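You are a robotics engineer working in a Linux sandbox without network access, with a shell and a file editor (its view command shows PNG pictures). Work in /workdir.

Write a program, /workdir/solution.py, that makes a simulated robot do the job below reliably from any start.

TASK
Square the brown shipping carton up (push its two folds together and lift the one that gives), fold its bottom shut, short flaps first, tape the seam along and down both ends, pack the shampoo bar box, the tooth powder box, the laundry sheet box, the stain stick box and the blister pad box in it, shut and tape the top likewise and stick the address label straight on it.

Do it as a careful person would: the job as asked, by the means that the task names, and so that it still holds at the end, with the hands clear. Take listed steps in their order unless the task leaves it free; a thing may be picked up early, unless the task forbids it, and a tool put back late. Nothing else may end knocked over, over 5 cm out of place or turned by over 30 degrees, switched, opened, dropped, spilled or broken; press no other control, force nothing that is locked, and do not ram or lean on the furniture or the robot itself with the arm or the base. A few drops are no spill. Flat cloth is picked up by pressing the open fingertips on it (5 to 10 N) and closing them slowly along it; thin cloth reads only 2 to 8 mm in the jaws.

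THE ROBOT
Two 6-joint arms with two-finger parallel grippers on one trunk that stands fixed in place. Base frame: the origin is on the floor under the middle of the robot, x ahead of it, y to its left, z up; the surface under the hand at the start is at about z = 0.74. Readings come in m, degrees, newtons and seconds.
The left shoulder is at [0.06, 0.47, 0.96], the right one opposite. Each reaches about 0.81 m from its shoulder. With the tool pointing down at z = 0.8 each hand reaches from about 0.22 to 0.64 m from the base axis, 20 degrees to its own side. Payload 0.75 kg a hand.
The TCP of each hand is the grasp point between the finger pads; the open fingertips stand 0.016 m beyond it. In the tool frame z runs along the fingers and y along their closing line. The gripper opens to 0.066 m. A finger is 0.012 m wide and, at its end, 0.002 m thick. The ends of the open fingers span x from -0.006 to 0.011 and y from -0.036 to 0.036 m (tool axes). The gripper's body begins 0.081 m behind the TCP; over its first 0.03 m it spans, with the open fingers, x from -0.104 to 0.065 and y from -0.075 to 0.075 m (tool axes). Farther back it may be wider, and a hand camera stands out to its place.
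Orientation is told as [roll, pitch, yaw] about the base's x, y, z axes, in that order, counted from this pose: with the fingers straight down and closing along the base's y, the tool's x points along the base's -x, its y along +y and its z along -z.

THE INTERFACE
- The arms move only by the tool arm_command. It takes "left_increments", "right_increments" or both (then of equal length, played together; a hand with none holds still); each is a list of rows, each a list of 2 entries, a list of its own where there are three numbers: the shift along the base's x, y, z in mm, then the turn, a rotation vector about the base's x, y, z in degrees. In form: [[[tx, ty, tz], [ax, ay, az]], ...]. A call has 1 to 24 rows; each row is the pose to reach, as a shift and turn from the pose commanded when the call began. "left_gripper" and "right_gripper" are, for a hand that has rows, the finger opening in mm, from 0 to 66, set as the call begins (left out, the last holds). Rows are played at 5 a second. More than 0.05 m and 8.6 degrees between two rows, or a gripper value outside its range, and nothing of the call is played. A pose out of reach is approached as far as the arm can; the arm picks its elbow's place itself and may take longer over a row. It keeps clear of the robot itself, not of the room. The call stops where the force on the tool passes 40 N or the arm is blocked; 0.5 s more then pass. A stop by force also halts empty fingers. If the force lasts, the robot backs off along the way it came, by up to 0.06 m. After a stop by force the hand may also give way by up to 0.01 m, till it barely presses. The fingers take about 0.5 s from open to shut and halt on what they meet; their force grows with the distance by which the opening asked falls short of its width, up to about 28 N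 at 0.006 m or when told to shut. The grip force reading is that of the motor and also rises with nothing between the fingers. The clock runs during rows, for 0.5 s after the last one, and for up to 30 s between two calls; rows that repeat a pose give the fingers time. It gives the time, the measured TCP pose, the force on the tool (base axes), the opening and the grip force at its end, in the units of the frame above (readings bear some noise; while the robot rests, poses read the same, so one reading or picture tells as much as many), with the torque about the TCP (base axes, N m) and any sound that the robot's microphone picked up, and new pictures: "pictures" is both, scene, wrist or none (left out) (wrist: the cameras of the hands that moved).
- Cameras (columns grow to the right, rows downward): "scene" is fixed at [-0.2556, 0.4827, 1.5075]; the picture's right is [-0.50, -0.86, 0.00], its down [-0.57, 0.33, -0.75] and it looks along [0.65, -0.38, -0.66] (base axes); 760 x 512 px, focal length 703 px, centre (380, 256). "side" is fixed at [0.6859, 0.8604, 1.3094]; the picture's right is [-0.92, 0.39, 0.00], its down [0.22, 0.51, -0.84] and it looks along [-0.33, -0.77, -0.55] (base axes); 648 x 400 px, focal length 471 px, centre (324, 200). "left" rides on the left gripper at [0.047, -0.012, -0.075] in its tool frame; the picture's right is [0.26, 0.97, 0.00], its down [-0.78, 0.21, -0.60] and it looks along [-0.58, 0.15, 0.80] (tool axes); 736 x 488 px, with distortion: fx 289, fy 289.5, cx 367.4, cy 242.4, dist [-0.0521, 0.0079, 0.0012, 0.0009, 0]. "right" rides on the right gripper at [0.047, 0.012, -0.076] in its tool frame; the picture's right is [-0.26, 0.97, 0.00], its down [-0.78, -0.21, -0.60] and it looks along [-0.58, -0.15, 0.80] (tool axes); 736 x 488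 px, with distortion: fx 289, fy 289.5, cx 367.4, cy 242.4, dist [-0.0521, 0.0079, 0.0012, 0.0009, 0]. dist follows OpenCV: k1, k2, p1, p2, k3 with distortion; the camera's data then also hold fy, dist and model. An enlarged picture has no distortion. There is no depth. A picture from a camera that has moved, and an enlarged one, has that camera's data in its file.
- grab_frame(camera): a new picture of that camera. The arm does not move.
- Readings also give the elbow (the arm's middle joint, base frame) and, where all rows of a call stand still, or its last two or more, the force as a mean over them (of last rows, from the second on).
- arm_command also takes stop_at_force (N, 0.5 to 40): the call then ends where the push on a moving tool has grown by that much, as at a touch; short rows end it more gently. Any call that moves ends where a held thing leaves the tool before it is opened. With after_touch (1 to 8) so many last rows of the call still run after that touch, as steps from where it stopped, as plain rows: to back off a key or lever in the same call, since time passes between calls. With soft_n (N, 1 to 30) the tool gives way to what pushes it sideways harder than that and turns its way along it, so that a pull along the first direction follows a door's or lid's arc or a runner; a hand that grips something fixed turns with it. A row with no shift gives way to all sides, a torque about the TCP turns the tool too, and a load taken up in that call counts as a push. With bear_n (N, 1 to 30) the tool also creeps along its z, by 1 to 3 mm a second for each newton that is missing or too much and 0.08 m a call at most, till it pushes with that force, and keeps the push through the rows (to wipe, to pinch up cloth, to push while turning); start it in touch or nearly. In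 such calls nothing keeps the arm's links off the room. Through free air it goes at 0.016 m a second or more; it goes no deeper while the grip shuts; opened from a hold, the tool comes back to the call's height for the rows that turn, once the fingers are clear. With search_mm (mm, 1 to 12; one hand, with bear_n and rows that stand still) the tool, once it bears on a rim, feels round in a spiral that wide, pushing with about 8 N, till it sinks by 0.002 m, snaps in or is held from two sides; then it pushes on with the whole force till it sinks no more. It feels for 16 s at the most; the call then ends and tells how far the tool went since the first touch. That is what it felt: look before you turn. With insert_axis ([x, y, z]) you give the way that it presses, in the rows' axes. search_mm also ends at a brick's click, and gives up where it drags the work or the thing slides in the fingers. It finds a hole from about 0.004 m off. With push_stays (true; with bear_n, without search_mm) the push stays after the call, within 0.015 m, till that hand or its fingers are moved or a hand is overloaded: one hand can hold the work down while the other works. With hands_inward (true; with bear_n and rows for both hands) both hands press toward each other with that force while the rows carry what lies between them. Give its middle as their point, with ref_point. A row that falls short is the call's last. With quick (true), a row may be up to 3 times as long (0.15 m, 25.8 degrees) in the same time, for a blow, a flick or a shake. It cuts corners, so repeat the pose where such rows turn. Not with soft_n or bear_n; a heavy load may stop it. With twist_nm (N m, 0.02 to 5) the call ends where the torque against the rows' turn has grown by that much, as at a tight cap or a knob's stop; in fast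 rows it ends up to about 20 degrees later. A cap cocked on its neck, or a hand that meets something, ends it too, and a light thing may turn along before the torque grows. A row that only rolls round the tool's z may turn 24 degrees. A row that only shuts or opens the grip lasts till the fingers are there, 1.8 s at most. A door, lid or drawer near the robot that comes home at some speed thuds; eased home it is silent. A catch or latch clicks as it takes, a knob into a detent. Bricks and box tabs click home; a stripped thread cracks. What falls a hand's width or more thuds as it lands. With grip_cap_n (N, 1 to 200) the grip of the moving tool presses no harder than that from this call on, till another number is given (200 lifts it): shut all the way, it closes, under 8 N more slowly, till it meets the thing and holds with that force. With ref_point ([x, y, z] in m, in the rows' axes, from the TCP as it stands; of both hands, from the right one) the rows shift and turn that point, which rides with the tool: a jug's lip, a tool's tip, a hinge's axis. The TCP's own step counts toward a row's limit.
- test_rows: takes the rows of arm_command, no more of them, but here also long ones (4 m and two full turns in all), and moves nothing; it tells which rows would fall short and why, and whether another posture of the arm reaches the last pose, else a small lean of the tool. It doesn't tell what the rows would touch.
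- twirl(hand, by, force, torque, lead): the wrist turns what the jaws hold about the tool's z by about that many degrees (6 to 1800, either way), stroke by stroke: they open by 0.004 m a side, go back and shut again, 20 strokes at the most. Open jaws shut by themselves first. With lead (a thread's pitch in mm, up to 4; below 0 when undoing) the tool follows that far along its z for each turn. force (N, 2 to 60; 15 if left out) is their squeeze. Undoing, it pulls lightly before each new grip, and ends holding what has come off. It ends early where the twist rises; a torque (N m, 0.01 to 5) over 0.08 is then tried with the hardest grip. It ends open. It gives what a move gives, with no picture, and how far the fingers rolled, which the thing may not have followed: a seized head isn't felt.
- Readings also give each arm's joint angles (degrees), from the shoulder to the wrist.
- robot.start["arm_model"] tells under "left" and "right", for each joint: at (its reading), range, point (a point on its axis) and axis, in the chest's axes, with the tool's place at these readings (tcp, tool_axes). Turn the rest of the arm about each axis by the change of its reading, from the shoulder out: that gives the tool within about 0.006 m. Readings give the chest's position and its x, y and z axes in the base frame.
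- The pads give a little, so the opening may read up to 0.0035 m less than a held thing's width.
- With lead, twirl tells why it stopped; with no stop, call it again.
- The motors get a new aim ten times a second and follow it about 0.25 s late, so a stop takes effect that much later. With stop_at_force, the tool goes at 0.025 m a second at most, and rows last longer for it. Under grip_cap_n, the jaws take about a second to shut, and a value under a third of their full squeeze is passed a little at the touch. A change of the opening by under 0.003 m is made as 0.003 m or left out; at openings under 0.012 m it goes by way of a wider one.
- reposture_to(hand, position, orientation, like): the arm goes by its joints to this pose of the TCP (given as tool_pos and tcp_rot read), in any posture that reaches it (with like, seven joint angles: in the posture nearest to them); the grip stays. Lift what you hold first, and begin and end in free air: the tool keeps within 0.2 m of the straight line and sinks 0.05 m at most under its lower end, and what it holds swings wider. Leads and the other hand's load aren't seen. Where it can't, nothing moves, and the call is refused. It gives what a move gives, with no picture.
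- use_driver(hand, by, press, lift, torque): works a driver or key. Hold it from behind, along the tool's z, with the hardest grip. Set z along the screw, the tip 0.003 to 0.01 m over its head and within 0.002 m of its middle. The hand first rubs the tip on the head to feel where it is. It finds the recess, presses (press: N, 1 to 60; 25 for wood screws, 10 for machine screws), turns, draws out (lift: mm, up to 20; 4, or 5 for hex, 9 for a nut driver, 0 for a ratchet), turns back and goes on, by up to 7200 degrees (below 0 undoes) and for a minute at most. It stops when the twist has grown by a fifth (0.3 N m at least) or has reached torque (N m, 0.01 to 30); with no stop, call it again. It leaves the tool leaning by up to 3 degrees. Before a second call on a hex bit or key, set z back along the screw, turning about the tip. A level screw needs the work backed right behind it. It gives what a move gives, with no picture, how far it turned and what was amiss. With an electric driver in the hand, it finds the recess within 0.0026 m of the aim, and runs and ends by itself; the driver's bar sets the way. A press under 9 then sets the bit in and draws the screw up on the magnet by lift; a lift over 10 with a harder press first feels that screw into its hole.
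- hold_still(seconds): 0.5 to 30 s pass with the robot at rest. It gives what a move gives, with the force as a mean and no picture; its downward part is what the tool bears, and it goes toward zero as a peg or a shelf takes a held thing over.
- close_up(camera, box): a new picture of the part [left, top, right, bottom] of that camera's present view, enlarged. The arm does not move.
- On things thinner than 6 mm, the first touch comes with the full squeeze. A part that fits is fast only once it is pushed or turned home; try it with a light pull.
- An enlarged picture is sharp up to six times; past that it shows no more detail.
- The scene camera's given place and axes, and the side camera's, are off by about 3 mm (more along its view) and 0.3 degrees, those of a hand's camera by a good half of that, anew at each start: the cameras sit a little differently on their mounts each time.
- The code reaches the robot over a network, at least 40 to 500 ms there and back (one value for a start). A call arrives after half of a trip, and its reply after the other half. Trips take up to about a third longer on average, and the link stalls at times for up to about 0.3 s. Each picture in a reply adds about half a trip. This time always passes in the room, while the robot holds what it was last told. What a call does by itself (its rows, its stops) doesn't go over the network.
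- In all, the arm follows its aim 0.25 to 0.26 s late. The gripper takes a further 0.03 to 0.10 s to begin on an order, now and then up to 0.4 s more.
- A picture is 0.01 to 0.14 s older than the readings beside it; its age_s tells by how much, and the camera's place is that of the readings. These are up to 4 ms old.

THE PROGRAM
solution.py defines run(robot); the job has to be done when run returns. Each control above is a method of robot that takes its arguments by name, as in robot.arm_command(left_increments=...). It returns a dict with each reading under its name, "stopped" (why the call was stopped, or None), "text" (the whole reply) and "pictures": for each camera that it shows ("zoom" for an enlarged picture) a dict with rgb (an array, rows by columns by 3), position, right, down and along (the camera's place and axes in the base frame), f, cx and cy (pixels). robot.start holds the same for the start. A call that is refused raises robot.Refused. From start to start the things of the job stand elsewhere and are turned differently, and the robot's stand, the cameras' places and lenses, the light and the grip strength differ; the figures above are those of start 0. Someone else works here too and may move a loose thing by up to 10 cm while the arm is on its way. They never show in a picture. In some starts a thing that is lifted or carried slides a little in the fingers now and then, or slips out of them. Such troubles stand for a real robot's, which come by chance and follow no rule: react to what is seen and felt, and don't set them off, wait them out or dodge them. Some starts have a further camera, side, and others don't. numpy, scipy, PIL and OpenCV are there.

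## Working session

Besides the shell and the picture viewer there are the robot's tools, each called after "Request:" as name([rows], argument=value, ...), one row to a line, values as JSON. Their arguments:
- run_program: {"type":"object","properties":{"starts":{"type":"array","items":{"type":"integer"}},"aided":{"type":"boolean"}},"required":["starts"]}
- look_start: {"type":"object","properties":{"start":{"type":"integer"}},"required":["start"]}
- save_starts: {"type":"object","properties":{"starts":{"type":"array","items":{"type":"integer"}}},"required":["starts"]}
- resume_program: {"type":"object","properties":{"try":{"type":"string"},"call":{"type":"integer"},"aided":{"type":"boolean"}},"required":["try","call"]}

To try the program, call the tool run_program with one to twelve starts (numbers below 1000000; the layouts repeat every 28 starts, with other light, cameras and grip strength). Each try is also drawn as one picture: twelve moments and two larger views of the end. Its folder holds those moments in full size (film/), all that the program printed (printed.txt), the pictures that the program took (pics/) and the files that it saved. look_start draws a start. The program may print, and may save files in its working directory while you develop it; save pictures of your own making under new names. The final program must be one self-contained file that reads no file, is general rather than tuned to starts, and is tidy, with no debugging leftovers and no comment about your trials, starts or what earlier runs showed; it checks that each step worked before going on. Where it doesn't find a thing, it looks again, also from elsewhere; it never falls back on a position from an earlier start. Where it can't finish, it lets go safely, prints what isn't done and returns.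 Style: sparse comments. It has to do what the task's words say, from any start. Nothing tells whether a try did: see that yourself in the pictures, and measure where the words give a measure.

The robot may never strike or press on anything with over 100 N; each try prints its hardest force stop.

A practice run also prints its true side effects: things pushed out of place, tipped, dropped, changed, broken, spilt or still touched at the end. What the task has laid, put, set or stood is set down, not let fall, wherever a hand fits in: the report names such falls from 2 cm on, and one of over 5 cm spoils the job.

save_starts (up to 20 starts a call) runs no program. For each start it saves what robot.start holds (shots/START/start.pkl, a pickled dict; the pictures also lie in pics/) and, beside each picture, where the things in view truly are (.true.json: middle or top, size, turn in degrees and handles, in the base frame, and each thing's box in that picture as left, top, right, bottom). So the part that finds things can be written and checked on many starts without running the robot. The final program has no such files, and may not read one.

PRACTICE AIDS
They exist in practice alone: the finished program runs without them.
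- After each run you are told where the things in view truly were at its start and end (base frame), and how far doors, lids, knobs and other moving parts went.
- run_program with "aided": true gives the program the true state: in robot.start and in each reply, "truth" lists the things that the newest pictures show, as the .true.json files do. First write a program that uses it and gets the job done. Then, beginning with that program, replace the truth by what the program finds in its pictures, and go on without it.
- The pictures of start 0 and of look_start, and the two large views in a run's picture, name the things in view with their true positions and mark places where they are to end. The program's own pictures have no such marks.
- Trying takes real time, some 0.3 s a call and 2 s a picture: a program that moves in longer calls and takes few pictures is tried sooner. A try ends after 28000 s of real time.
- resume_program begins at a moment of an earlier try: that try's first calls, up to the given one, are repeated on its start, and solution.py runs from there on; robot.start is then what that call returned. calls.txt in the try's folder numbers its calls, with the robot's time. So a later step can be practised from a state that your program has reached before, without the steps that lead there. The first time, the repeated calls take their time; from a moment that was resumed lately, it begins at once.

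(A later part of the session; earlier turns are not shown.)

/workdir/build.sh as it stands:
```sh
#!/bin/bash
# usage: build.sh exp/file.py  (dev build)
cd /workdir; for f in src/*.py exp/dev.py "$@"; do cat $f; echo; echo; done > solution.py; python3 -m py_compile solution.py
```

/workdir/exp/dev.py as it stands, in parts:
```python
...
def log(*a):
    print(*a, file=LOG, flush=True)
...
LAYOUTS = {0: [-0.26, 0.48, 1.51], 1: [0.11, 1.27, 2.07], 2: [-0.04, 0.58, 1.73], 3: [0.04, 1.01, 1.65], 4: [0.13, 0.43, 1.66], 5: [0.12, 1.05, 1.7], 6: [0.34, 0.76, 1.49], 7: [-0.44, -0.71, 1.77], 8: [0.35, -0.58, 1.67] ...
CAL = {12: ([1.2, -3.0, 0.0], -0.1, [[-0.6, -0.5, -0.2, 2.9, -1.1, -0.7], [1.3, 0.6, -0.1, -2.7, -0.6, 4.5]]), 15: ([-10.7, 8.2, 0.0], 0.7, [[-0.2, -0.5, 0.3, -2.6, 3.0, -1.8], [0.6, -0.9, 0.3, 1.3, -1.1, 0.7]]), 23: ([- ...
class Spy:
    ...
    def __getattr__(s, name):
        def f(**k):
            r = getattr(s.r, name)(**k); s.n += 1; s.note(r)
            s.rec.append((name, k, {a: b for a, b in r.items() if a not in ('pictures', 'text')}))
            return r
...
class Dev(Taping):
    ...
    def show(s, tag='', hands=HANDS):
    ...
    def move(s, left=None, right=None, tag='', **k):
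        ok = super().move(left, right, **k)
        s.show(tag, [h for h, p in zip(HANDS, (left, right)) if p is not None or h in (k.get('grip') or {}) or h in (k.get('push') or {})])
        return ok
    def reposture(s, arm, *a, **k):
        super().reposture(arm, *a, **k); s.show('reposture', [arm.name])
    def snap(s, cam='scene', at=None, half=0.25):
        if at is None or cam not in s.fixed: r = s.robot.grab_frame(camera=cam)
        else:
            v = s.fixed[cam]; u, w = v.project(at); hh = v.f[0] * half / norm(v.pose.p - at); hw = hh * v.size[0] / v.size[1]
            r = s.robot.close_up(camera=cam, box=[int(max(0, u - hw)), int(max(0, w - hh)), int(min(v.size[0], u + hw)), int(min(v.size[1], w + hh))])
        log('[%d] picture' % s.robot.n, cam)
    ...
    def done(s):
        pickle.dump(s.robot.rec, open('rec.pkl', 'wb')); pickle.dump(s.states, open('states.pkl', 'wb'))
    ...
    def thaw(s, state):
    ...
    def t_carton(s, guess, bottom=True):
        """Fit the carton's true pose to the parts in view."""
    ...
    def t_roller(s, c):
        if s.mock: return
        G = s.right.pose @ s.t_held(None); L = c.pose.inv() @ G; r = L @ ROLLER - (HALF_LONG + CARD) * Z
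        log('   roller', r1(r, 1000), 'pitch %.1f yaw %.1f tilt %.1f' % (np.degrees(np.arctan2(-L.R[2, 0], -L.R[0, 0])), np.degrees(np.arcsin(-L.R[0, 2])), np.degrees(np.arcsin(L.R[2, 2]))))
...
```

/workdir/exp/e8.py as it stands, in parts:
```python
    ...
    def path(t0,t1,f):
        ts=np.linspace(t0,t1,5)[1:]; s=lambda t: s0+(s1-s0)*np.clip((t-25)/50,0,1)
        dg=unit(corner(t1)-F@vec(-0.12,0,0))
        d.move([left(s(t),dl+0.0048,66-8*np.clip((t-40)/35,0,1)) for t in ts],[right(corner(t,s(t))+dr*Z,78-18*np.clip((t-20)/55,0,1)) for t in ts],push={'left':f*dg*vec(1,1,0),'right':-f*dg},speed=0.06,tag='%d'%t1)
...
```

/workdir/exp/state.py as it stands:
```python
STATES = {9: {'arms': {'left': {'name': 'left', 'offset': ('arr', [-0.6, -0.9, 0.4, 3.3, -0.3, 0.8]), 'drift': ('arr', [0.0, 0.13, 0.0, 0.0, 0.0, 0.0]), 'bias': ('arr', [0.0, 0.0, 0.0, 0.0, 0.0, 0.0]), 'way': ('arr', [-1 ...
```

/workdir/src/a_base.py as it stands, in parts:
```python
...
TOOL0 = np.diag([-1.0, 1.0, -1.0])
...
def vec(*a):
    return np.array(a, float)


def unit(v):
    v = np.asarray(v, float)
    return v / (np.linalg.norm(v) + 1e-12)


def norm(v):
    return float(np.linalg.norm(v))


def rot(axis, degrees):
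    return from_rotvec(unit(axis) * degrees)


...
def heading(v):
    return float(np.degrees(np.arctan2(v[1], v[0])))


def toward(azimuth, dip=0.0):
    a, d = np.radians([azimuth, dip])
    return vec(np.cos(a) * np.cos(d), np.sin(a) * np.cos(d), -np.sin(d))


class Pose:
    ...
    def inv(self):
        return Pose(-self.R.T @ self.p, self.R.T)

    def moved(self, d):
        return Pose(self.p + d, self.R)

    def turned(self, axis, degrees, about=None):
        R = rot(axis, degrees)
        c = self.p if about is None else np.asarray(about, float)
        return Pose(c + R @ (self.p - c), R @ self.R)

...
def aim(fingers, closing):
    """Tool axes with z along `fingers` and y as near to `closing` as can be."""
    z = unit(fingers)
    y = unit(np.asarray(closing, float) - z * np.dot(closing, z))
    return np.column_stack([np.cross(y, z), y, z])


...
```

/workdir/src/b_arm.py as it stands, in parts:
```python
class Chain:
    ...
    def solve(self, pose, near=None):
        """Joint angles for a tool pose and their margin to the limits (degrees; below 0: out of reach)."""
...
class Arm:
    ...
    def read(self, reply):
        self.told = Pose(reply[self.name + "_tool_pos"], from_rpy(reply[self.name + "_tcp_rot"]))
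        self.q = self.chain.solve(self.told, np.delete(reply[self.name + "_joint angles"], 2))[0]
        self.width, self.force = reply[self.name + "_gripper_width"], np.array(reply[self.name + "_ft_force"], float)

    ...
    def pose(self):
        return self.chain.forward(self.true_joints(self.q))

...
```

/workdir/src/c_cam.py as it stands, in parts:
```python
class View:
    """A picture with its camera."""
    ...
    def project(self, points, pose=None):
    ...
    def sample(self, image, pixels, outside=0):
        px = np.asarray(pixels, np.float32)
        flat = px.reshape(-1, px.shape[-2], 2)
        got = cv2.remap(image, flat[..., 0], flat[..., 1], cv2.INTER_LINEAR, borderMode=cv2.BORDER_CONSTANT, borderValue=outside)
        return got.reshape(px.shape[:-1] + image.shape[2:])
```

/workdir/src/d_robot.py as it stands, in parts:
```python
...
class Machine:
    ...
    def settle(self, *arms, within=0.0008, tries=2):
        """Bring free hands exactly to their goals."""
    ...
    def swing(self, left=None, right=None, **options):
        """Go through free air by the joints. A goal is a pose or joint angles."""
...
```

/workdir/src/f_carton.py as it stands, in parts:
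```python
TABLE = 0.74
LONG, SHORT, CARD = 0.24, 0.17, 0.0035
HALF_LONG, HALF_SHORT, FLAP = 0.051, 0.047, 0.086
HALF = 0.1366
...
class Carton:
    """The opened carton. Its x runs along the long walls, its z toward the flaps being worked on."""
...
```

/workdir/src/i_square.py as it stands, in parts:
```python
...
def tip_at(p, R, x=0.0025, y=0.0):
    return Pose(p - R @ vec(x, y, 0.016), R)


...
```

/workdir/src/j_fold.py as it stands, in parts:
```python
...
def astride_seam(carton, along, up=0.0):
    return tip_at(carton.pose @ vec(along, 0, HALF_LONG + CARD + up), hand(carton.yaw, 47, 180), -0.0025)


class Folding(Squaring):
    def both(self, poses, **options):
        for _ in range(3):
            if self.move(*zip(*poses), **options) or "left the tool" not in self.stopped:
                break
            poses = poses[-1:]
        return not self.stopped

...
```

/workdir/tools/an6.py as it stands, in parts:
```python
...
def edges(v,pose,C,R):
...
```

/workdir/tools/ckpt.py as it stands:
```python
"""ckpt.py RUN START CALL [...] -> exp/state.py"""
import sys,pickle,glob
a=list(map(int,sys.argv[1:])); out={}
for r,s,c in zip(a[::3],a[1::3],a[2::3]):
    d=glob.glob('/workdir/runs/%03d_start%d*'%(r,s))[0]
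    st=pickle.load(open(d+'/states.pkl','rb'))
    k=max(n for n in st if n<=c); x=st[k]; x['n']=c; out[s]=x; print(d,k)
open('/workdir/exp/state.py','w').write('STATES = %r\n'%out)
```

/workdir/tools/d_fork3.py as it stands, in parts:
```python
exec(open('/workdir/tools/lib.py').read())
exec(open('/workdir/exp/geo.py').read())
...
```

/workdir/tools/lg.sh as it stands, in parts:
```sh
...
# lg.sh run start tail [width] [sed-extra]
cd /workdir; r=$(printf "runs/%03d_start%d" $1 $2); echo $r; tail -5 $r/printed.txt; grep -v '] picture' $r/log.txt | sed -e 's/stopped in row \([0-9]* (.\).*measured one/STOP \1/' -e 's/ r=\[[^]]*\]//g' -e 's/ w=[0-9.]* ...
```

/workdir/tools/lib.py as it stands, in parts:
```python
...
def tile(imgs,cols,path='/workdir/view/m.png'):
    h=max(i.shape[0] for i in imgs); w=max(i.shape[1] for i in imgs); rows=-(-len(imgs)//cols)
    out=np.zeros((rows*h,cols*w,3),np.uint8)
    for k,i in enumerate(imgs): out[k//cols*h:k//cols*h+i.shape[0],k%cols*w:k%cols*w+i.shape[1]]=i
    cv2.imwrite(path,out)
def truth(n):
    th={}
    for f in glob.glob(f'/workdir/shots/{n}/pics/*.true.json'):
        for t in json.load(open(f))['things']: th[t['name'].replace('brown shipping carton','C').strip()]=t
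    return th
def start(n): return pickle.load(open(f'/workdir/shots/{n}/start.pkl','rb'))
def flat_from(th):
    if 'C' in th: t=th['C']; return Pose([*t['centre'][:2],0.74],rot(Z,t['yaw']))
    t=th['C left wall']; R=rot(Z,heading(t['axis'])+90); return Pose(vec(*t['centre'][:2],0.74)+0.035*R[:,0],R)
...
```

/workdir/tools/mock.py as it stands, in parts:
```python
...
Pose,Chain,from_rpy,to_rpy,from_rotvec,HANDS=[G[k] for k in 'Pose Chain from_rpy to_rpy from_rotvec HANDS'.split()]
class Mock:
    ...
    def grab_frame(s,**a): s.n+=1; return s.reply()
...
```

View /workdir/view/m.png

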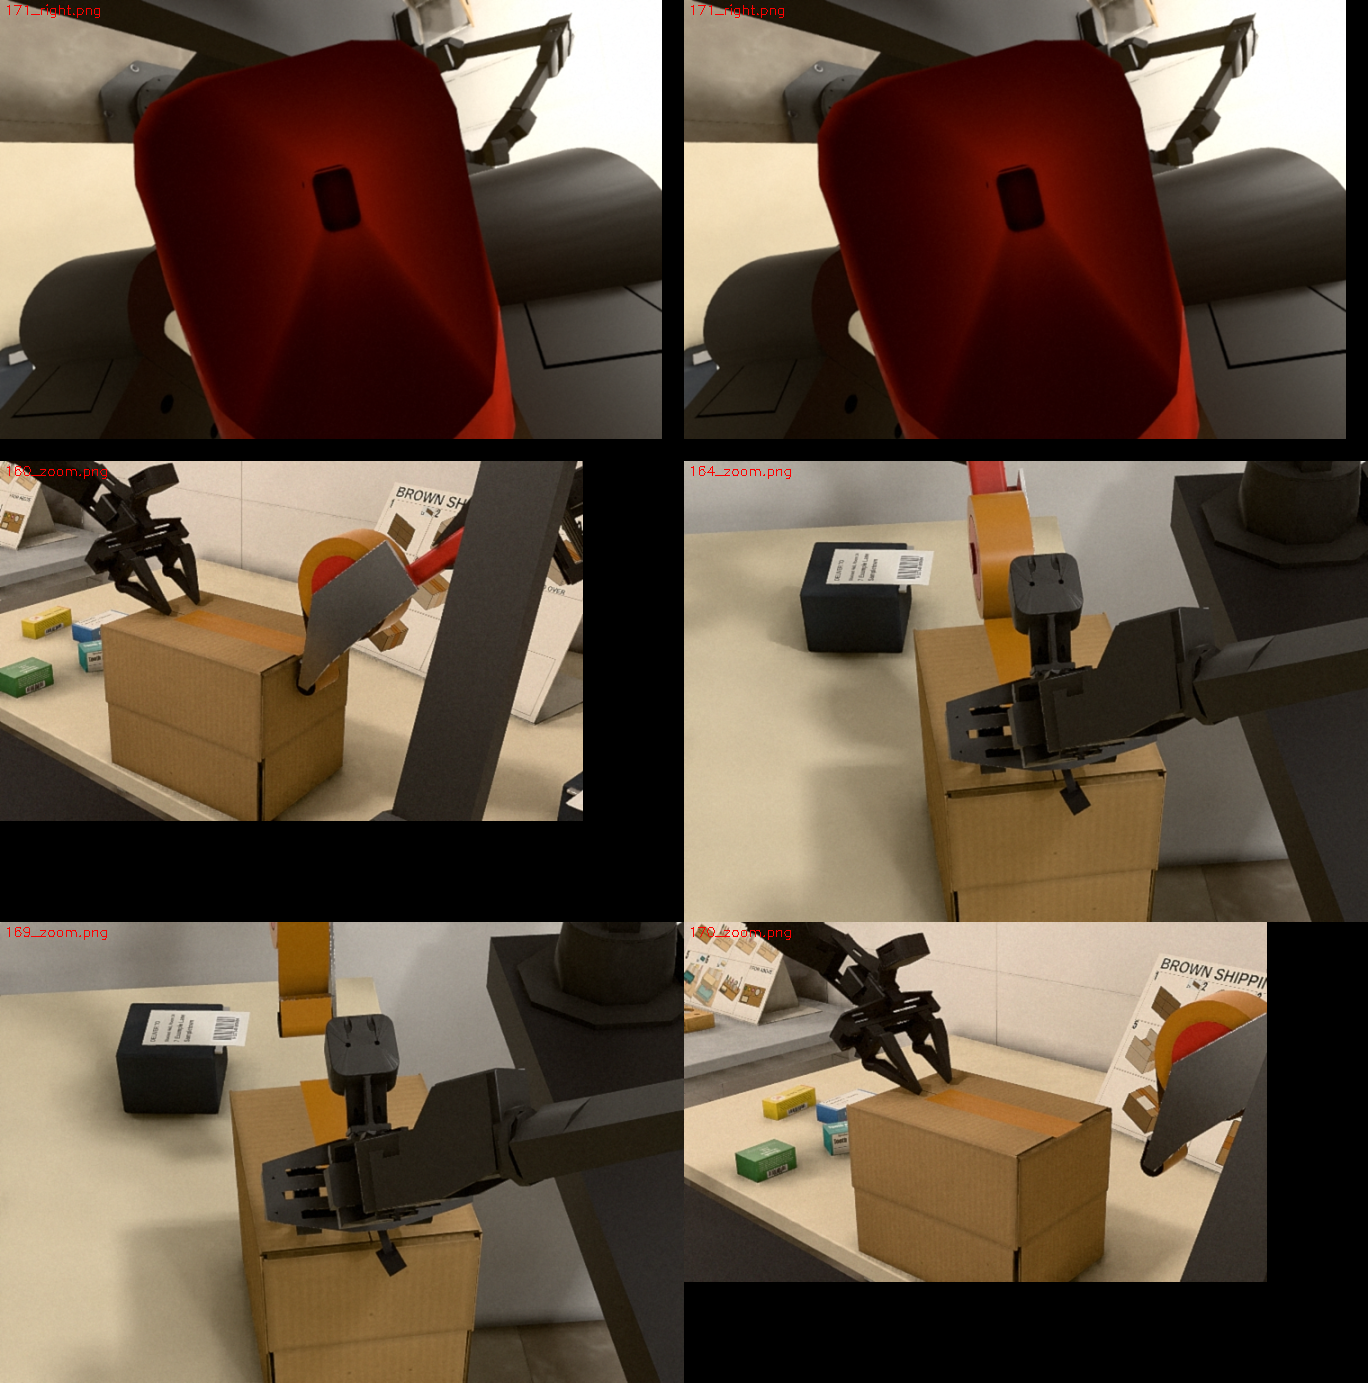

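```bash
cd /workdir && grep -v '] picture' runs/037_start9/log.txt | sed -e 's/stopped in row \([0-9]* (.\).*measured one/STOP \1/' -e 's/ r=\[[^]]*\]//g' -e 's/ rt=[0-9]*//' -e 's/ # .* C=/ C=/' -e 's/ q=\[[^]]*\]//g' -e 's/  */ /g' | tr '\n' '~' | sed -e 's/~held/ held/g' -e 's/~ roller/ roller/g' | tr '~' '\n' | cut -c1-300;  grep -v '] picture' runs/036_start9/log.txt | sed -e 's/ r=\[[^]]*\]//g' -e 's/ rt=[0-9]*//' -e 's/ # .* C=/ C=/' -e 's/ q=\[[^]]*\]//g' -e 's/  */ /g' | tr '\n' '~' | sed -e 's/~held/ held/g' -e 's/~ roller/ roller/g' | tr '~' '\n' | head -12 | cut -c1-300; cat tools/guns.json | head -c 600
```

```text
carton [408.9, -16.4, 875.1] yaw -86.3 z [ 0. -0.01 1. ] th 89.9 parts 9 res 2.1 bbf=90.3 fbf=90.3 ftf=-0.7 lbf=90.0 lw=89.9 rbf=90.1 C=[322, -22, 876]/-86/90 held [-42.9, 14.4, 70.0] dip 27.9 side -4.4 w 22.8 [-0.55, -0.12, -0.16]
[130] (0.15 -0.012 33) t=196.5 | l [412 60 955] d=[5.7 -5.9 9.6] F=[2 0 28] w=49.8 | r [421 -339 1062] d=[0.4 0.1 -0.4] F=[-1 0 -2] w=22.8 C=[322 -22 876]/-86/90 held [-42.7, 14.0, 70.5] dip 28.1 side -4.6 w 22.8 [-0.57, -0.02, -0.03] roller [154.5, -0.5, -18.0] pitch 35.1 yaw -0.9 tilt -1.1
[131] (0.135 -0.012 33) t=197.9 | r [419 -324 1062] d=[-0.7 0.3 -0.6] F=[11 -1 -5] w=22.8 C=[322 -22 876]/-86/90 held [-43.0, 13.4, 70.3] dip 28.3 side -4.8 w 22.8 [-0.51, 0.09, 0.22] roller [138.9, -1.3, -17.7] pitch 34.9 yaw -0.8 tilt -0.9
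[132] (0.13 -0.012 33) t=199.4 | r [417 -320 1062] d=[-2.4 -0.8 -0.8] F=[7 -5 -5] w=22.9 C=[322 -22 876]/-86/90 || heard: rip held [-43.5, 15.3, 69.2] dip 28.9 side -4.4 w 22.9 [-1.04, 0.02, 0.21] roller [135.4, -1.4, -17.1] pitch 35.1 yaw -1.6 tilt -1.2
[133] (0.13 -0.012 33) t=200.6 | r [416 -316 1062] d=[-3.8 3.1 -0.6] F=[10 -6 -5] w=24.1 C=[322 -22 876]/-86/90 || heard: rip held [-46.7, 13.8, 68.5] dip 30.5 side -5.5 w 24.1 [-1.44, 0.1, 0.33] roller [134.5, 2.6, -21.2] pitch 36.5 yaw -2.6 tilt -0.5
[134] (0.13 -0.012 33) t=201.8 | r [414 -312 1063] d=[-5.4 7.1 0.0] F=[3 -7 -6] w=25.3 C=[322 -22 876]/-86/90 held [-53.1, 9.8, 63.5] dip 35.2 side -7.9 w 25.3 [-1.73, 0.0, 0.05] roller [140.5, 17.3, -27.9] pitch 39.4 yaw -6.5 tilt 1.1
[136] (0.13 -0.035 33) t=203.7 | r [415 -311 1040] d=[-4.8 7.6 0.5] F=[0 -8 0] w=25.5 C=[322 -22 876]/-86/90 || heard: rip held [-54.1, 9.8, 63.7] dip 35.4 side -7.8 w 25.5 [-1.32, 0.14, 0.11] roller [139.6, 17.4, -50.9] pitch 39.4 yaw -6.9 tilt 0.5
[137] (0.13 -0.06 33) t=205.4 | r [415 -311 1016] d=[-4.8 8.0 0.9] F=[1 -8 1] w=25.5 C=[322 -22 876]/-86/90 held [-54.7, 9.4, 63.1] dip 35.9 side -8.2 w 25.5 [-1.28, 0.19, 0.13] roller [141.1, 19.5, -76.6] pitch 39.9 yaw -7.5 tilt 0.7
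[138] (0.13 -0.08 33) t=207.1 | r [415 -311 995] d=[-5.0 7.9 0.6] F=[2 -8 0] w=25.5 C=[322 -22 876]/-86/90 held [-55.0, 9.7, 62.8] dip 36.1 side -7.8 w 25.5 [-1.2, 0.13, 0.08] roller [140.1, 20.1, -95.9] pitch 39.4 yaw -7.3 tilt 0.9
[140] (0.15 -0.08 33) t=209.1 | r [420 -340 995] d=[-0.9 -0.6 -0.1] F=[-7 0 -4] w=25.3 C=[322 -22 876]/-86/90 held [-53.0, 4.5, 63.3] dip 35.5 side -9.1 w 25.3 [-0.28, 0.08, -0.06] roller [171.8, 26.5, -98.6] pitch 39.5 yaw -7.1 tilt 2.6
[141] (0.19 -0.02 35) t=212.0 | r [421 -375 1060] d=[-1.9 -1.2 -0.5] F=[3 0 -8] w=25.3 C=[322 -22 876]/-86/90 held [-53.0, 4.7, 63.7] dip 35.5 side -8.9 w 25.3 [-0.48, -0.06, -0.15] roller [211.2, 25.4, -37.6] pitch 41.1 yaw -6.9 tilt 3.0
[142] (0.22 0.04 40) t=214.2 | r [423 -386 1112] d=[-0.0 -0.0 -0.0] F=[2 0 -7] w=25.3 C=[322 -22 876]/-86/90 || right hand out of reach approached as far as the arm can: row 8 (row 8: joint 5 at its end (1 is at the shoulder); short by 0.004 m and 1.0 degrees) | heard: snap held [-53.1, 4.6, 63.2] d
carton [409.3, -16.4, 875.1] yaw -86.5 z [-0. -0.01 1. ] th 89.9 parts 9 res 1.8 bbf=90.3 fbf=90.3 ftf=-0.7 lbf=90.0 lw=89.9 rbf=90.1 C=[322, -22, 876]/-86/90
carton [407.9, -16.5, 875.1] yaw -86.3 z [-0. -0.01 1. ] th 89.9 parts 9 res 2.0 bbf=90.3 fbf=90.3 ftf=-0.7 lbf=90.0 lw=89.9 rbf=90.0 C=[321, -22, 876]/-86/90 held [-40.9, 20.9, 69.6] dip 28.2 side 0.2 w 21.7 [-0.28, 0.06, 0.21]
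[116] (-0.02 0.02 40) t=179.2 | r [409 -150 1117] d=[-0.8 0.1 0.9] F=[10 3 -3] w=21.7 C=[321 -22 876]/-86/90 held [-40.1, 20.4, 69.4] dip 27.9 side 0.2 w 21.7 [-0.32, 0.14, 0.18] roller [-16.5, -1.4, 18.3] pitch 41.4 yaw -0.6 tilt -0.8
[117] (-0.02 0.005 40) t=180.8 | r [407 -150 1106] d=[-2.3 0.3 5.4] F=[13 5 3] w=21.7 C=[321 -22 876]/-86/90 held [-40.5, 21.0, 70.2] dip 28.1 side 0.6 w 21.7 [-0.04, 0.16, 0.21] roller [-22.3, -1.1, 11.4] pitch 39.7 yaw 0.1 tilt 0.6
[118] (-0.02 -0.01 40) t=182.2 | r [406 -150 1099] d=[-3.5 0.8 13.0] F=[10 3 3] w=21.7 C=[321 -22 876]/-86/90 || heard: rip held [-40.6, 23.6, 68.8] dip 28.3 side 2.7 w 21.7 [0.36, 0.21, 0.22] roller [-31.5, -0.3, 13.0] pitch 36.5 yaw 0.5 tilt 1.6
[119] (-0.02 -0.025 40) t=183.7 | r [406 -148 1082] d=[-3.3 2.3 11.3] F=[0 -1 8] w=23.6 C=[322 -22 876]/-86/90 || heard: rip held [-40.6, 27.1, 66.8] dip 28.7 side 7.3 w 23.6 [1.1, 0.34, 0.31] roller [-47.0, 0.1, 11.3] pitch 30.6 yaw 1.1 tilt 2.4
[120] (0.05 -0.025 40) t=186.6 | r [411 -216 1081] d=[-3.3 4.2 11.0] F=[9 4 4] w=23.8 C=[322 -22 876]/-86/90 || heard: rip rip held [-40.7, 27.9, 66.1] dip 28.6 side 7.5 w 23.8 [1.28, -0.01, -0.23] roller [21.2, 0.7, 11.8] pitch 30.6 yaw 1.1 tilt 2.4
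[121] (0.11 -0.025 38) t=189.3 | r [415 -281 1075] d=[-3.3 5.2 10.6] F=[7 2 4] w=23.8 C=[322 -22 876]/-86/90 || heard: rip rip held [-41.3, 27.9, 65.1] dip 28.9 side 8.0 w 23.8 [1.4, -0.03, -0.27] roller [80.5, 2.1, 13.5] pitch 28.1 yaw 1.1 tilt 2.9
[123] (0.135 -0.025 36) t=191.3 | r [418 -310 1067] d=[-2.0 6.5 8.5] F=[1 2 7] w=24.1 C=[322 -22 876]/-86/90 || heard: rip held [-40.8, 29.2, 65.2] dip 28.8 side 8.5 w 24.1 [1.46, 0.06, -0.18] roller [103.8, 0.9, 14.2] pitch 25.6 yaw 1.4 tilt 2.7
[124] (0.15 -0.02 35) t=192.8 | r [422 -333 1061] d=[0.3 0.6 -0.1] F=[-6 0 -3] w=22.8 C=[322 -22 876]/-86/90 held [-43.3, 13.7, 70.3] dip 28.8 side -4.6 w 22.8 [-0.38, -0.04, -0.09] roller [165.7, 3.1, -36.1] pitch 41.1 yaw -1.2 tilt -0.5
[125] (0.15 -0.01 35) t=194.1 | r [422 -334 1070] d=[0.3 -0.5 -0.8] F=[2 0 -9] w=22.8 C=[322 -22 876]/-86/90 held [-42.8, 14.6, 70.2] dip 27.9 side -4.4 w 22.8 [-0.52, -0.15, -0.17] roller [166.5, -0.4, -26.1] pitch 41.1 yaw -0.1 tilt -1.0
[126] (0.145 -0.015 35) t=195.3 | r [421 -329 1064] d=[-0.5 -0.1 -2.1] F=[1 0 -1] w=22.8 C=[322 -22 876]/-86/90 held [-43.6, 13.9, 69.8] dip 28.4 side -4.7 w 22.8 [-0.38, 0.12, 0.16] roller [162.3, 0.6, -33.5] pitch 41.4 yaw -0.8 tilt -1.0
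[127] (0.125 -0.015 35) t=197.0 | r [417 -304 1065] d=[-2.8 5.1 -0.4] F=[12 -1 -4] w=22.8 C=[322 -22 876]/-86/90 held [-42.6, 16.0, 69.7] dip 28.1 side -4.2 w 22.8 [-0.63, 0.09, 0.16] roller [134.8, -3.6, -29.0] pitch 40.9 yaw -0.1 tilt -1.0cat: tools/guns.json: No such file or directory
```

```bash
cd /workdir && cat > tools/layouts3.py <<'E'
exec(open('/workdir/tools/lib.py').read())
for n in range(28):
    th=truth(n); F=flat_from(th); m=F@vec(0.085,0,0); s=start(n)
    g=th.get('red tape gun'); l=th.get('address label')
    b=' '.join('%s(%d,%d)'%(k[:2],t['centre'][0]*100,t['centre'][1]*100) for k,t in th.items() if k.endswith('box') and 'goal' not in k)
    print(n,'flat %d,%d/%d'%(m[0]*100,m[1]*100,heading(F.R[:,0])),'gun %s'%(g and (np.round(np.array(g['centre'][:2])*100).tolist(),g['yaw']),),'lab %s'%(l and '%d,%d/%d'%(l['centre'][0]*100,l['centre'][1]*100,l['yaw'])),b)
E
python3 tools/layouts3.py; python3 - <<'E'
import sys; sys.path.insert(0,'/workdir/tools')
exec(open('/workdir/tools/lib.py').read())
ims=[]
for n in range(28):
    s=start(n); out=np.zeros((240,330,3),np.uint8); best=None
    g=np.stack(np.meshgrid(np.linspace(0.7,-0.7,330),np.linspace(1.0,0.0,240)),-1); P=np.dstack([g[...,1],g[...,0],np.full(g.shape[:2],0.755)])
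    v=View(s['pictures']['scene']); out=v.sample(v.rgb,v.project(P))[...,::-1].copy()
    cv2.putText(out,str(n),(4,16),0,0.6,(0,0,255),2)
    c=(int((0.7-0)/1.4*329),int((1-0.39)*239)); cv2.circle(out,c,int(0.15/1.4*329),(255,0,0),1)
    ims.append(out)
tile(ims,5)
E
```

```text
0 flat 43,0/-98 gun None lab 52,-45/-78 sh(27,30) to(38,28) la(29,47) st(49,26) bl(45,43)
1 flat 33,-9/-83 gun None lab 59,-45/-121 sh(30,19) to(36,36) la(50,33) st(24,33) bl(55,14)
2 flat 35,0/-90 gun None lab 47,-44/-114 sh(27,50) to(44,49) la(39,30) st(57,13) bl(54,39)
3 flat 45,-3/-89 gun None lab 56,-48/-90 sh(35,23) to(52,40) la(35,42) st(68,28) bl(67,17)
4 flat 45,-3/-89 gun None lab 56,-48/-90 sh(34,21) to(34,33) la(43,34) st(53,23) bl(65,20)
5 flat 35,-4/-92 gun None lab 62,-48/-102 sh(39,43) to(27,45) la(36,31) st(63,8) bl(55,20)
6 flat 45,-7/-114 gun None lab 46,-58/-62 sh(57,20) to(31,42) la(28,13) st(57,34) bl(40,30)
7 flat 40,5/10 gun None lab 43,-46/-128 sh(35,50) to(27,27) la(38,35) st(46,29) bl(50,45)
8 flat 41,7/-112 gun None lab 47,-40/-109 sh(27,34) to(36,50) la(46,39) st(63,13) bl(56,43)
9 flat 44,0/-93 gun None lab 53,-45/-97 sh(37,37) to(51,35) la(59,46) st(54,56) bl(73,30)
10 flat 45,12/-90 gun ([49.0, -16.0], 17.0) lab 50,-35/-122 sh(41,45) to(31,41) la(52,56) st(64,41) bl(55,43)
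11 flat 50,6/-89 gun ([52.0, -24.0], 10.0) lab 61,-38/-90 sh(36,34) to(37,52) la(48,38) st(60,41) bl(73,41)
12 flat 46,1/-91 gun None lab 61,-43/-90 sh(57,34) to(41,40) la(71,35) st(65,18) bl(60,45)
13 flat 43,-20/-58 gun ([46.0, -54.0], 12.0) lab 67,-55/-89 sh(31,5) to(42,8) la(46,38) st(52,16) bl(65,-15)
14 flat 36,-2/-93 gun None lab 49,-50/-112 sh(42,24) to(24,38) la(60,7) st(42,42) bl(57,25)
15 flat 43,13/-88 gun None lab 68,-30/-81 sh(63,48) to(49,56) la(37,46) st(64,14) bl(70,35)
16 flat 40,12/-77 gun None lab 47,-34/-79 sh(25,38) to(35,59) la(48,53) st(36,47) bl(59,23)
17 flat 29,-1/-89 gun None lab 52,-45/-69 sh(38,48) to(26,48) la(31,31) st(57,35) bl(56,7)
18 flat 42,-6/-63 gun None lab 55,-49/-86 sh(34,30) to(34,44) la(48,43) st(47,26) bl(62,26)
19 flat 50,11/-86 gun None lab 53,-39/-77 sh(44,38) to(46,58) la(70,45) st(70,17) bl(59,39)
20 flat 46,7/-78 gun None lab 39,-39/-116 sh(38,39) to(27,37) la(40,50) st(68,21) bl(61,35)
21 flat 43,9/-85 gun None lab 63,-36/-74 sh(39,42) to(41,57) la(57,41) st(69,47) bl(69,26)
22 flat 40,-4/-85 gun None lab 56,-48/-90 sh(33,30) to(33,44) la(43,28) st(66,17) bl(56,31)
23 flat 49,5/-90 gun ([44.0, -28.0], -3.0) lab 43,-46/-82 sh(30,19) to(34,46) la(44,51) st(64,31) bl(38,31)
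24 flat 40,-3/-89 gun ([42.0, -34.0], 10.0) lab 51,-48/-90 sh(26,31) to(50,23) la(57,37) st(44,40) bl(60,-6)
25 flat 45,6/-89 gun None lab 56,-38/-90 sh(40,38) to(63,39) la(67,17) st(62,5) bl(67,30)
26 flat 41,6/-95 gun None lab 64,-30/-75 sh(49,53) to(38,49) la(30,34) st(45,38) bl(56,40)
27 flat 38,8/-112 gun ([49.0, -17.0], 23.0) lab 45,-38/-83 sh(47,63) to(32,60) la(28,40) st(51,39) bl(52,53)
```

View /workdir/view/m.png

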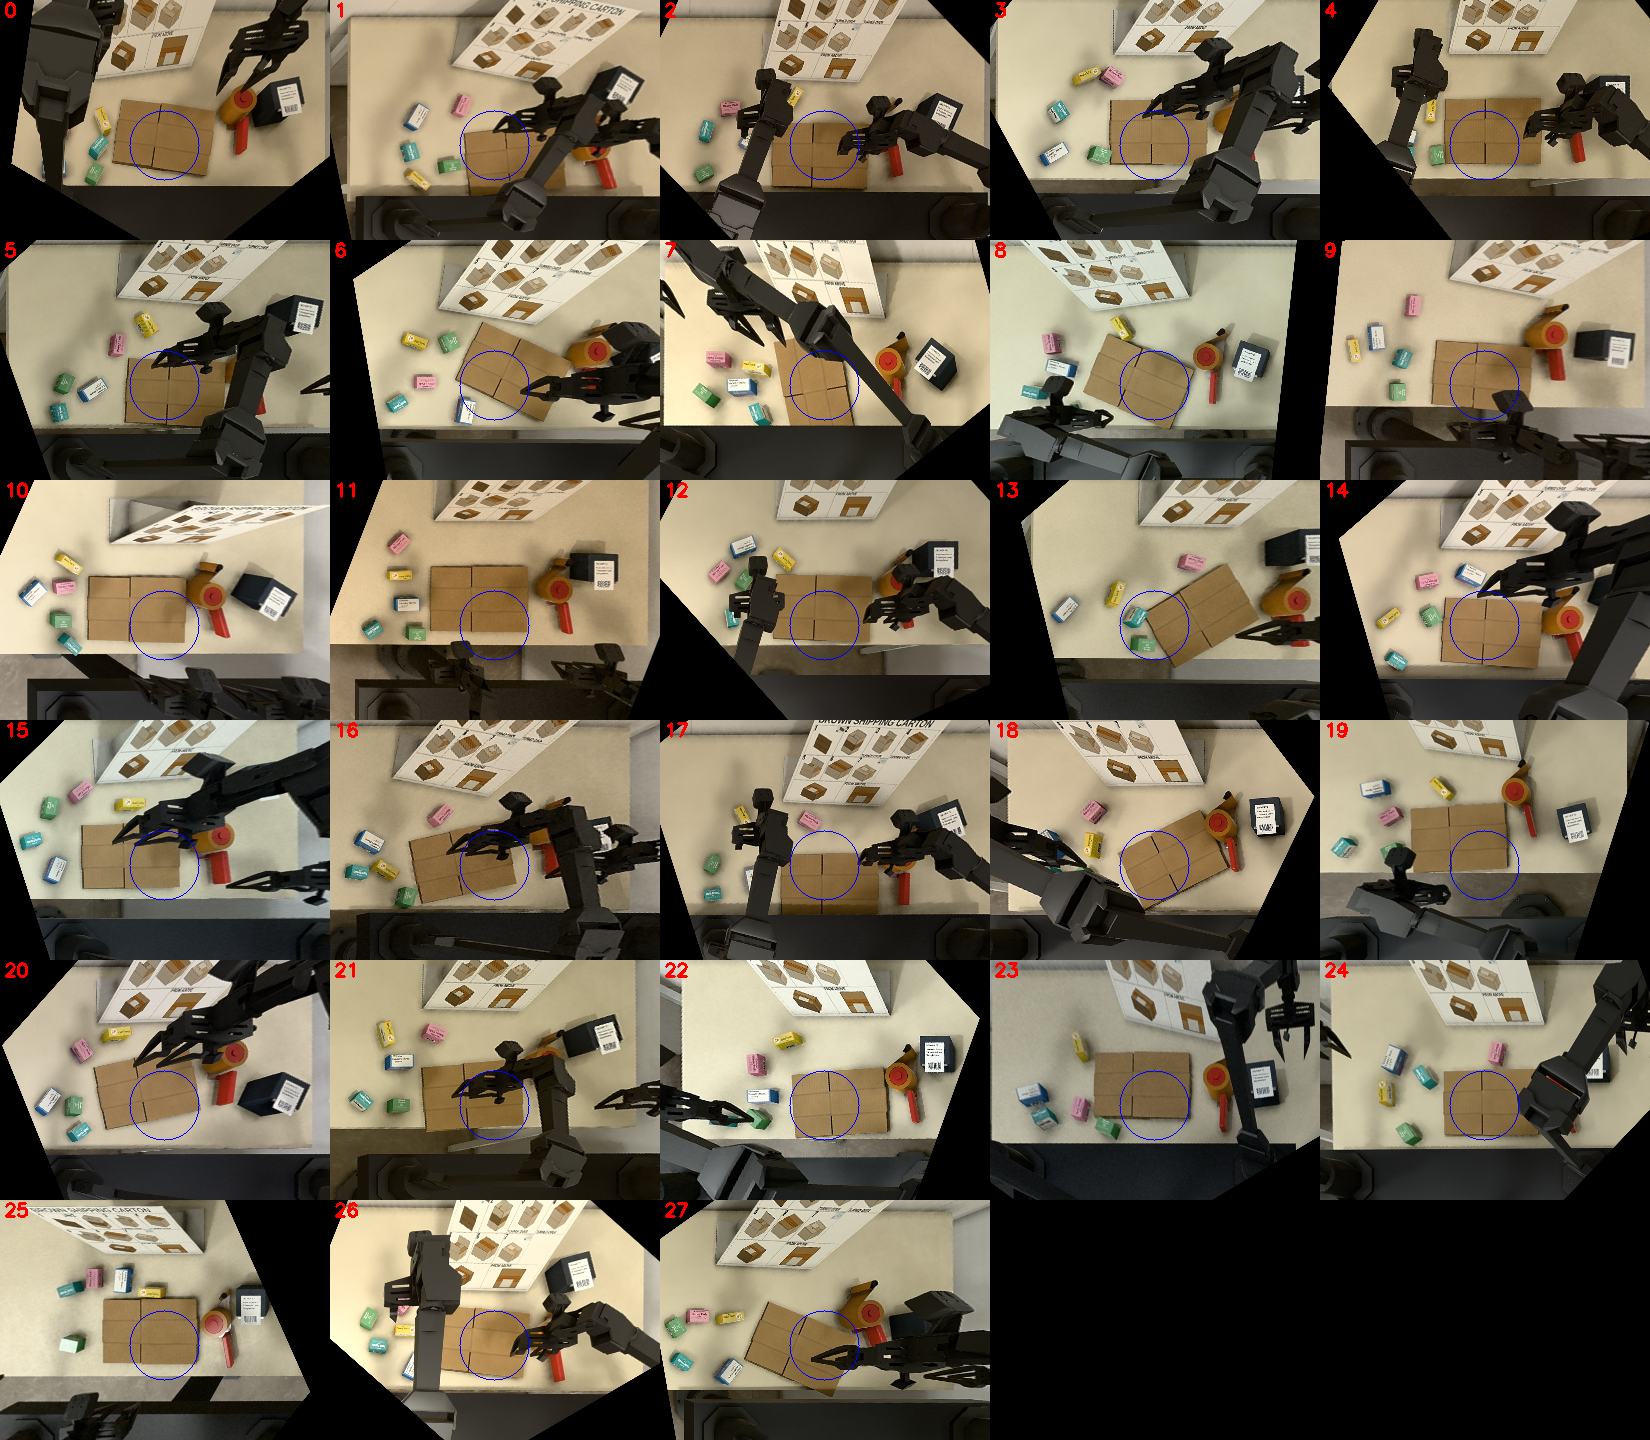

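```bash
cd /workdir && cat > src/k_tape.py <<'E'
ROLLER = vec(0.1415, -0.0505, 0)


def gun_at(roller, azimuth, pitch):
    """The gun upright, its roller at that place, drawn toward the azimuth with its handle raised by the pitch."""
    way = toward(azimuth)
    side = np.cross(Z, way)
    R = rot(side, 90 - pitch) @ np.column_stack([-Z, -way, side])
    return Pose(roller - R @ ROLLER, R)


def gun_grasp(dip):
    return Pose(vec(-0.075, -0.019, -0.003), aim(toward(0, dip), Y))


def gun_in_hand(nod=0.0):
    """The gun as it hangs in the jaws, pressed round by `nod` degrees."""
    hung = gun_grasp(28).inv().moved(vec(-0.008, 0.001, 0.001))
    return hung @ Pose(vec(0, 0, 0)).turned(Z, nod, vec(-0.06, -0.019, 0))


def round_corners(carton, corner, turn, out=0.0, up=0.0):
    """Each hand's jaws astride an upright edge, with the carton turned about its middle."""
    poses = []
    for side in (1, -1):
        spin = rot(Z, turn) @ carton.pose.R
        way = side * spin @ unit(vec(*corner, 0))
        p = carton.pose.p + side * spin @ vec(corner[0] * (LONG / 2 + CARD), corner[1] * (SHORT / 2 + CARD), 0)
        fingers = toward(-50 * side, 77)
        poses.append(tip_at(p + (out - 0.011) * way + (HALF_LONG - 0.018 + up) * Z, aim(fingers, side * np.cross(Z, way) * -side)))
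    return poses


class Taping(Folding):
    def take_gun(self, gun):
        arm = self.right
        grasp = gun @ gun_grasp(44)
        above = grasp.moved(0.1 * Z)
        self.reposture(arm, above, arm.chain.solve(above, vec(0, 0, 0, 0, -30, 0))[0])
        self.move(right=grasp.moved(0.03 * Z), grip={"right": 60})
        self.settle(arm, tries=1)
        self.move(right=grasp, speed=0.05)
        self.move(grip={"right": 0}, rest=3)
        held = gun_in_hand()
        arm.load, arm.point = [(-3.4 * Z, held @ vec(0.02, 0, 0))], held @ ROLLER
        self.move(right=grasp.moved(0.13 * Z), speed=0.08, tag='lift')

    def put_gun(self, gun):
        arm = self.right
        grasp = gun @ Pose(vec(0, 0, 0)).turned(Z, 4.5, vec(-0.06, -0.019, 0)) @ gun_grasp(44)
        above = grasp.moved(0.27 * Z)
        self.reposture(arm, above, arm.chain.solve(above, vec(0, 0, 0, 0, -30, 0))[0])
        self.move(right=grasp.moved(0.09 * Z))
        self.move(right=grasp.moved(0.04 * Z), speed=0.05, tag='nose')
        arm.load = []
        self.move(right=grasp.moved(0.002 * Z), speed=0.04, tag='down')
        self.move(grip={"right": 60}, rest=2)
        self.move(right=grasp.moved(0.1 * Z - 0.02 * gun.R[:, 0]), tag='off')

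    def draw_tape(self, carton):
        """Lay a strip from the middle of the seam to its right end and down the wall."""
        arm, way = self.right, carton.pose.R[:, 0]
        top = carton.pose @ vec(0, 0, HALF_LONG + CARD)
        at = lambda along, up, pitch, nod: gun_at(top + along * way + up * Z, carton.yaw, pitch) @ gun_in_hand(nod).inv()
        self.move(right=arm.goal.moved((top[2] + 0.15 - arm.goal.p[2]) * Z))
        self.reposture(arm, at(0.12, 0.11, 32, 8))
        self.move(right=[at(0.0, 0.08, 32, 8), at(-0.035, 0.055, 32, 8)])
        self.settle(arm, within=0.002, tries=1); self.t_roller(carton)
        arm.point = gun_in_hand(8) @ ROLLER
        self.move(right=at(-0.035, 0.012, 32, 8), push={"right": -8 * Z}, speed=0.03, rest=1, tag='press'); self.t_roller(carton)
        self.move(right=[at(0.08, 0.012, 29, 8), at(0.108, 0.012, 27, 8)], speed=0.04, tag='draw'); self.t_roller(carton)
        arm.point = gun_in_hand(-4.5) @ ROLLER
        self.move(right=at(0.165, -0.028, 39, -4.5), push={"right": 0}, speed=0.03, tag='off'); self.t_roller(carton)
        self.move(right=[at(0.155, -0.013, 34, -4.5), at(0.136, -0.013, 34, -4.5)], speed=0.04, tag='wall'); self.t_roller(carton)
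        self.move(push={"right": -5 * way}, rest=2, tag='press'); self.t_roller(carton)
        self.move(right=at(0.136, -0.058, 34, -4.5), speed=0.03, tag='down'); self.t_roller(carton)
        self.move(right=at(0.155, -0.058, 34, -4.5), push={"right": 0}, speed=0.04)
        self.move(right=at(0.18, 0.06, 42, -4.5), speed=0.08, tag='snap'); self.t_roller(carton)

    def turn_about(self, carton):
        """Turn the carton half round, caught by two opposite edges."""
        for corner, turn in (((-1, -1), -85), ((1, -1), -95)):
            at = lambda *a, **k: round_corners(carton, corner, *a, **k)
            for arm in self.arms.values():
                arm.point = vec(0.0025, 0, 0.016)
            self.swing(*at(0, out=0.012, up=0.07), grip={"left": 56, "right": 56})
            self.both([at(0, out=0.012), at(0)], speed=0.06, tag='cage')
            self.both([at(t) for t in np.linspace(0, turn, 9)[1:]], speed=0.08, tag='turn')
            self.both([at(turn, out=0.012), at(turn, out=0.012, up=0.07)], speed=0.1)
            carton = self.t_carton(Carton(carton.pose.turned(Z, turn)))
        return Carton(carton.pose.turned(Z, 180))
E
cat > exp/e24.py <<'E'
def gun_truth(d):
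    if d.mock: return Pose([0.574,-0.251,0.769],rot(Z,8))
    d.robot.grab_frame(camera='right'); t=d.truth['red tape gun']; log('gun',t['centre'],t['yaw'],t['tilt'])
    return Pose([*t['centre'][:2],0.769],rot(Z,t['yaw'])).moved(d.err[0])
def run(robot):
    d=Dev(robot); L,Rt=d.left,d.right
    try:
        n=min(LAYOUTS,key=lambda k:norm(d.fixed['scene'].pose.p-LAYOUTS[k]))
        d.err=(vec(*CAL[n][0])/1000,0)
        if not d.mock: d.thaw(STATES[n])
        c=d.t_carton(Carton(Pose([0.39,MY,TABLE+HALF],rot(Z,-90))))
        if d.mock: d.reposture(L,astride_seam(c,-0.08))
        G=gun_truth(d); d.take_gun(G); d.draw_tape(c); d.snap('side',c.pose.p,0.2)
        d.move(push={'left':0}); d.move(L.goal.moved(0.08*Z))
        d.put_gun(G); gun_truth(d)
        d.reposture(Rt,Pose([0.4,-0.25,1.03],TOOL0))
        c=d.t_carton(c); c=d.turn_about(c); d.snap('scene',c.pose.p,0.2); d.keep['c']=c.pose; d.keep['G']=G; d.show()
    finally: d.done()
import os
MY=float(os.environ.get('MY',0))
E
python3 tools/ckpt.py 43 9 76; ./build.sh exp/state.py exp/e24.py && for y in 0 0.05 -0.13; do MY=$y python3 tools/mock.py 9; done
```

```text
/workdir/runs/043_start9 76
start 9 calls 38 t 82
call 34 row 11 right ['limit 0 q=[ 44.  55.  13.   2.  97. -93.]']
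call 35 row 0 right ['limit -0 q=[ 43.  58.  11.   2.  97. -96.]']
start 9 calls 38 t 82
call 9 row 0 right ['limit -9 q=[-12.  13.  63.  54. 135.   3.]']
call 10 row 0 right ['limit -5 q=[ -8.  10.  67.  54. 131.   3.]']
call 19 row 3 right ['limit 0 q=[-18.  14.  84.  45. 126. -23.]']
call 32 row 10 left ['limit -0 q=[ 50.  62.  11.   0.  92. -65.]']
call 33 row 0 left ['limit -0 q=[ 48.  60.  11.   1.  91. -81.]']
call 34 row 0 left ['limit -0 q=[ 49.  55.  11.   0.  97. -78.]']
call 36 row 15 left ['limit -0 q=[ 50.  62.  11.   0.  92. -85.]']
call 37 row 0 left ['limit -0 q=[ 49.  59.  11.   1.  92. -86.]']
start 9 calls 38 t 82
```

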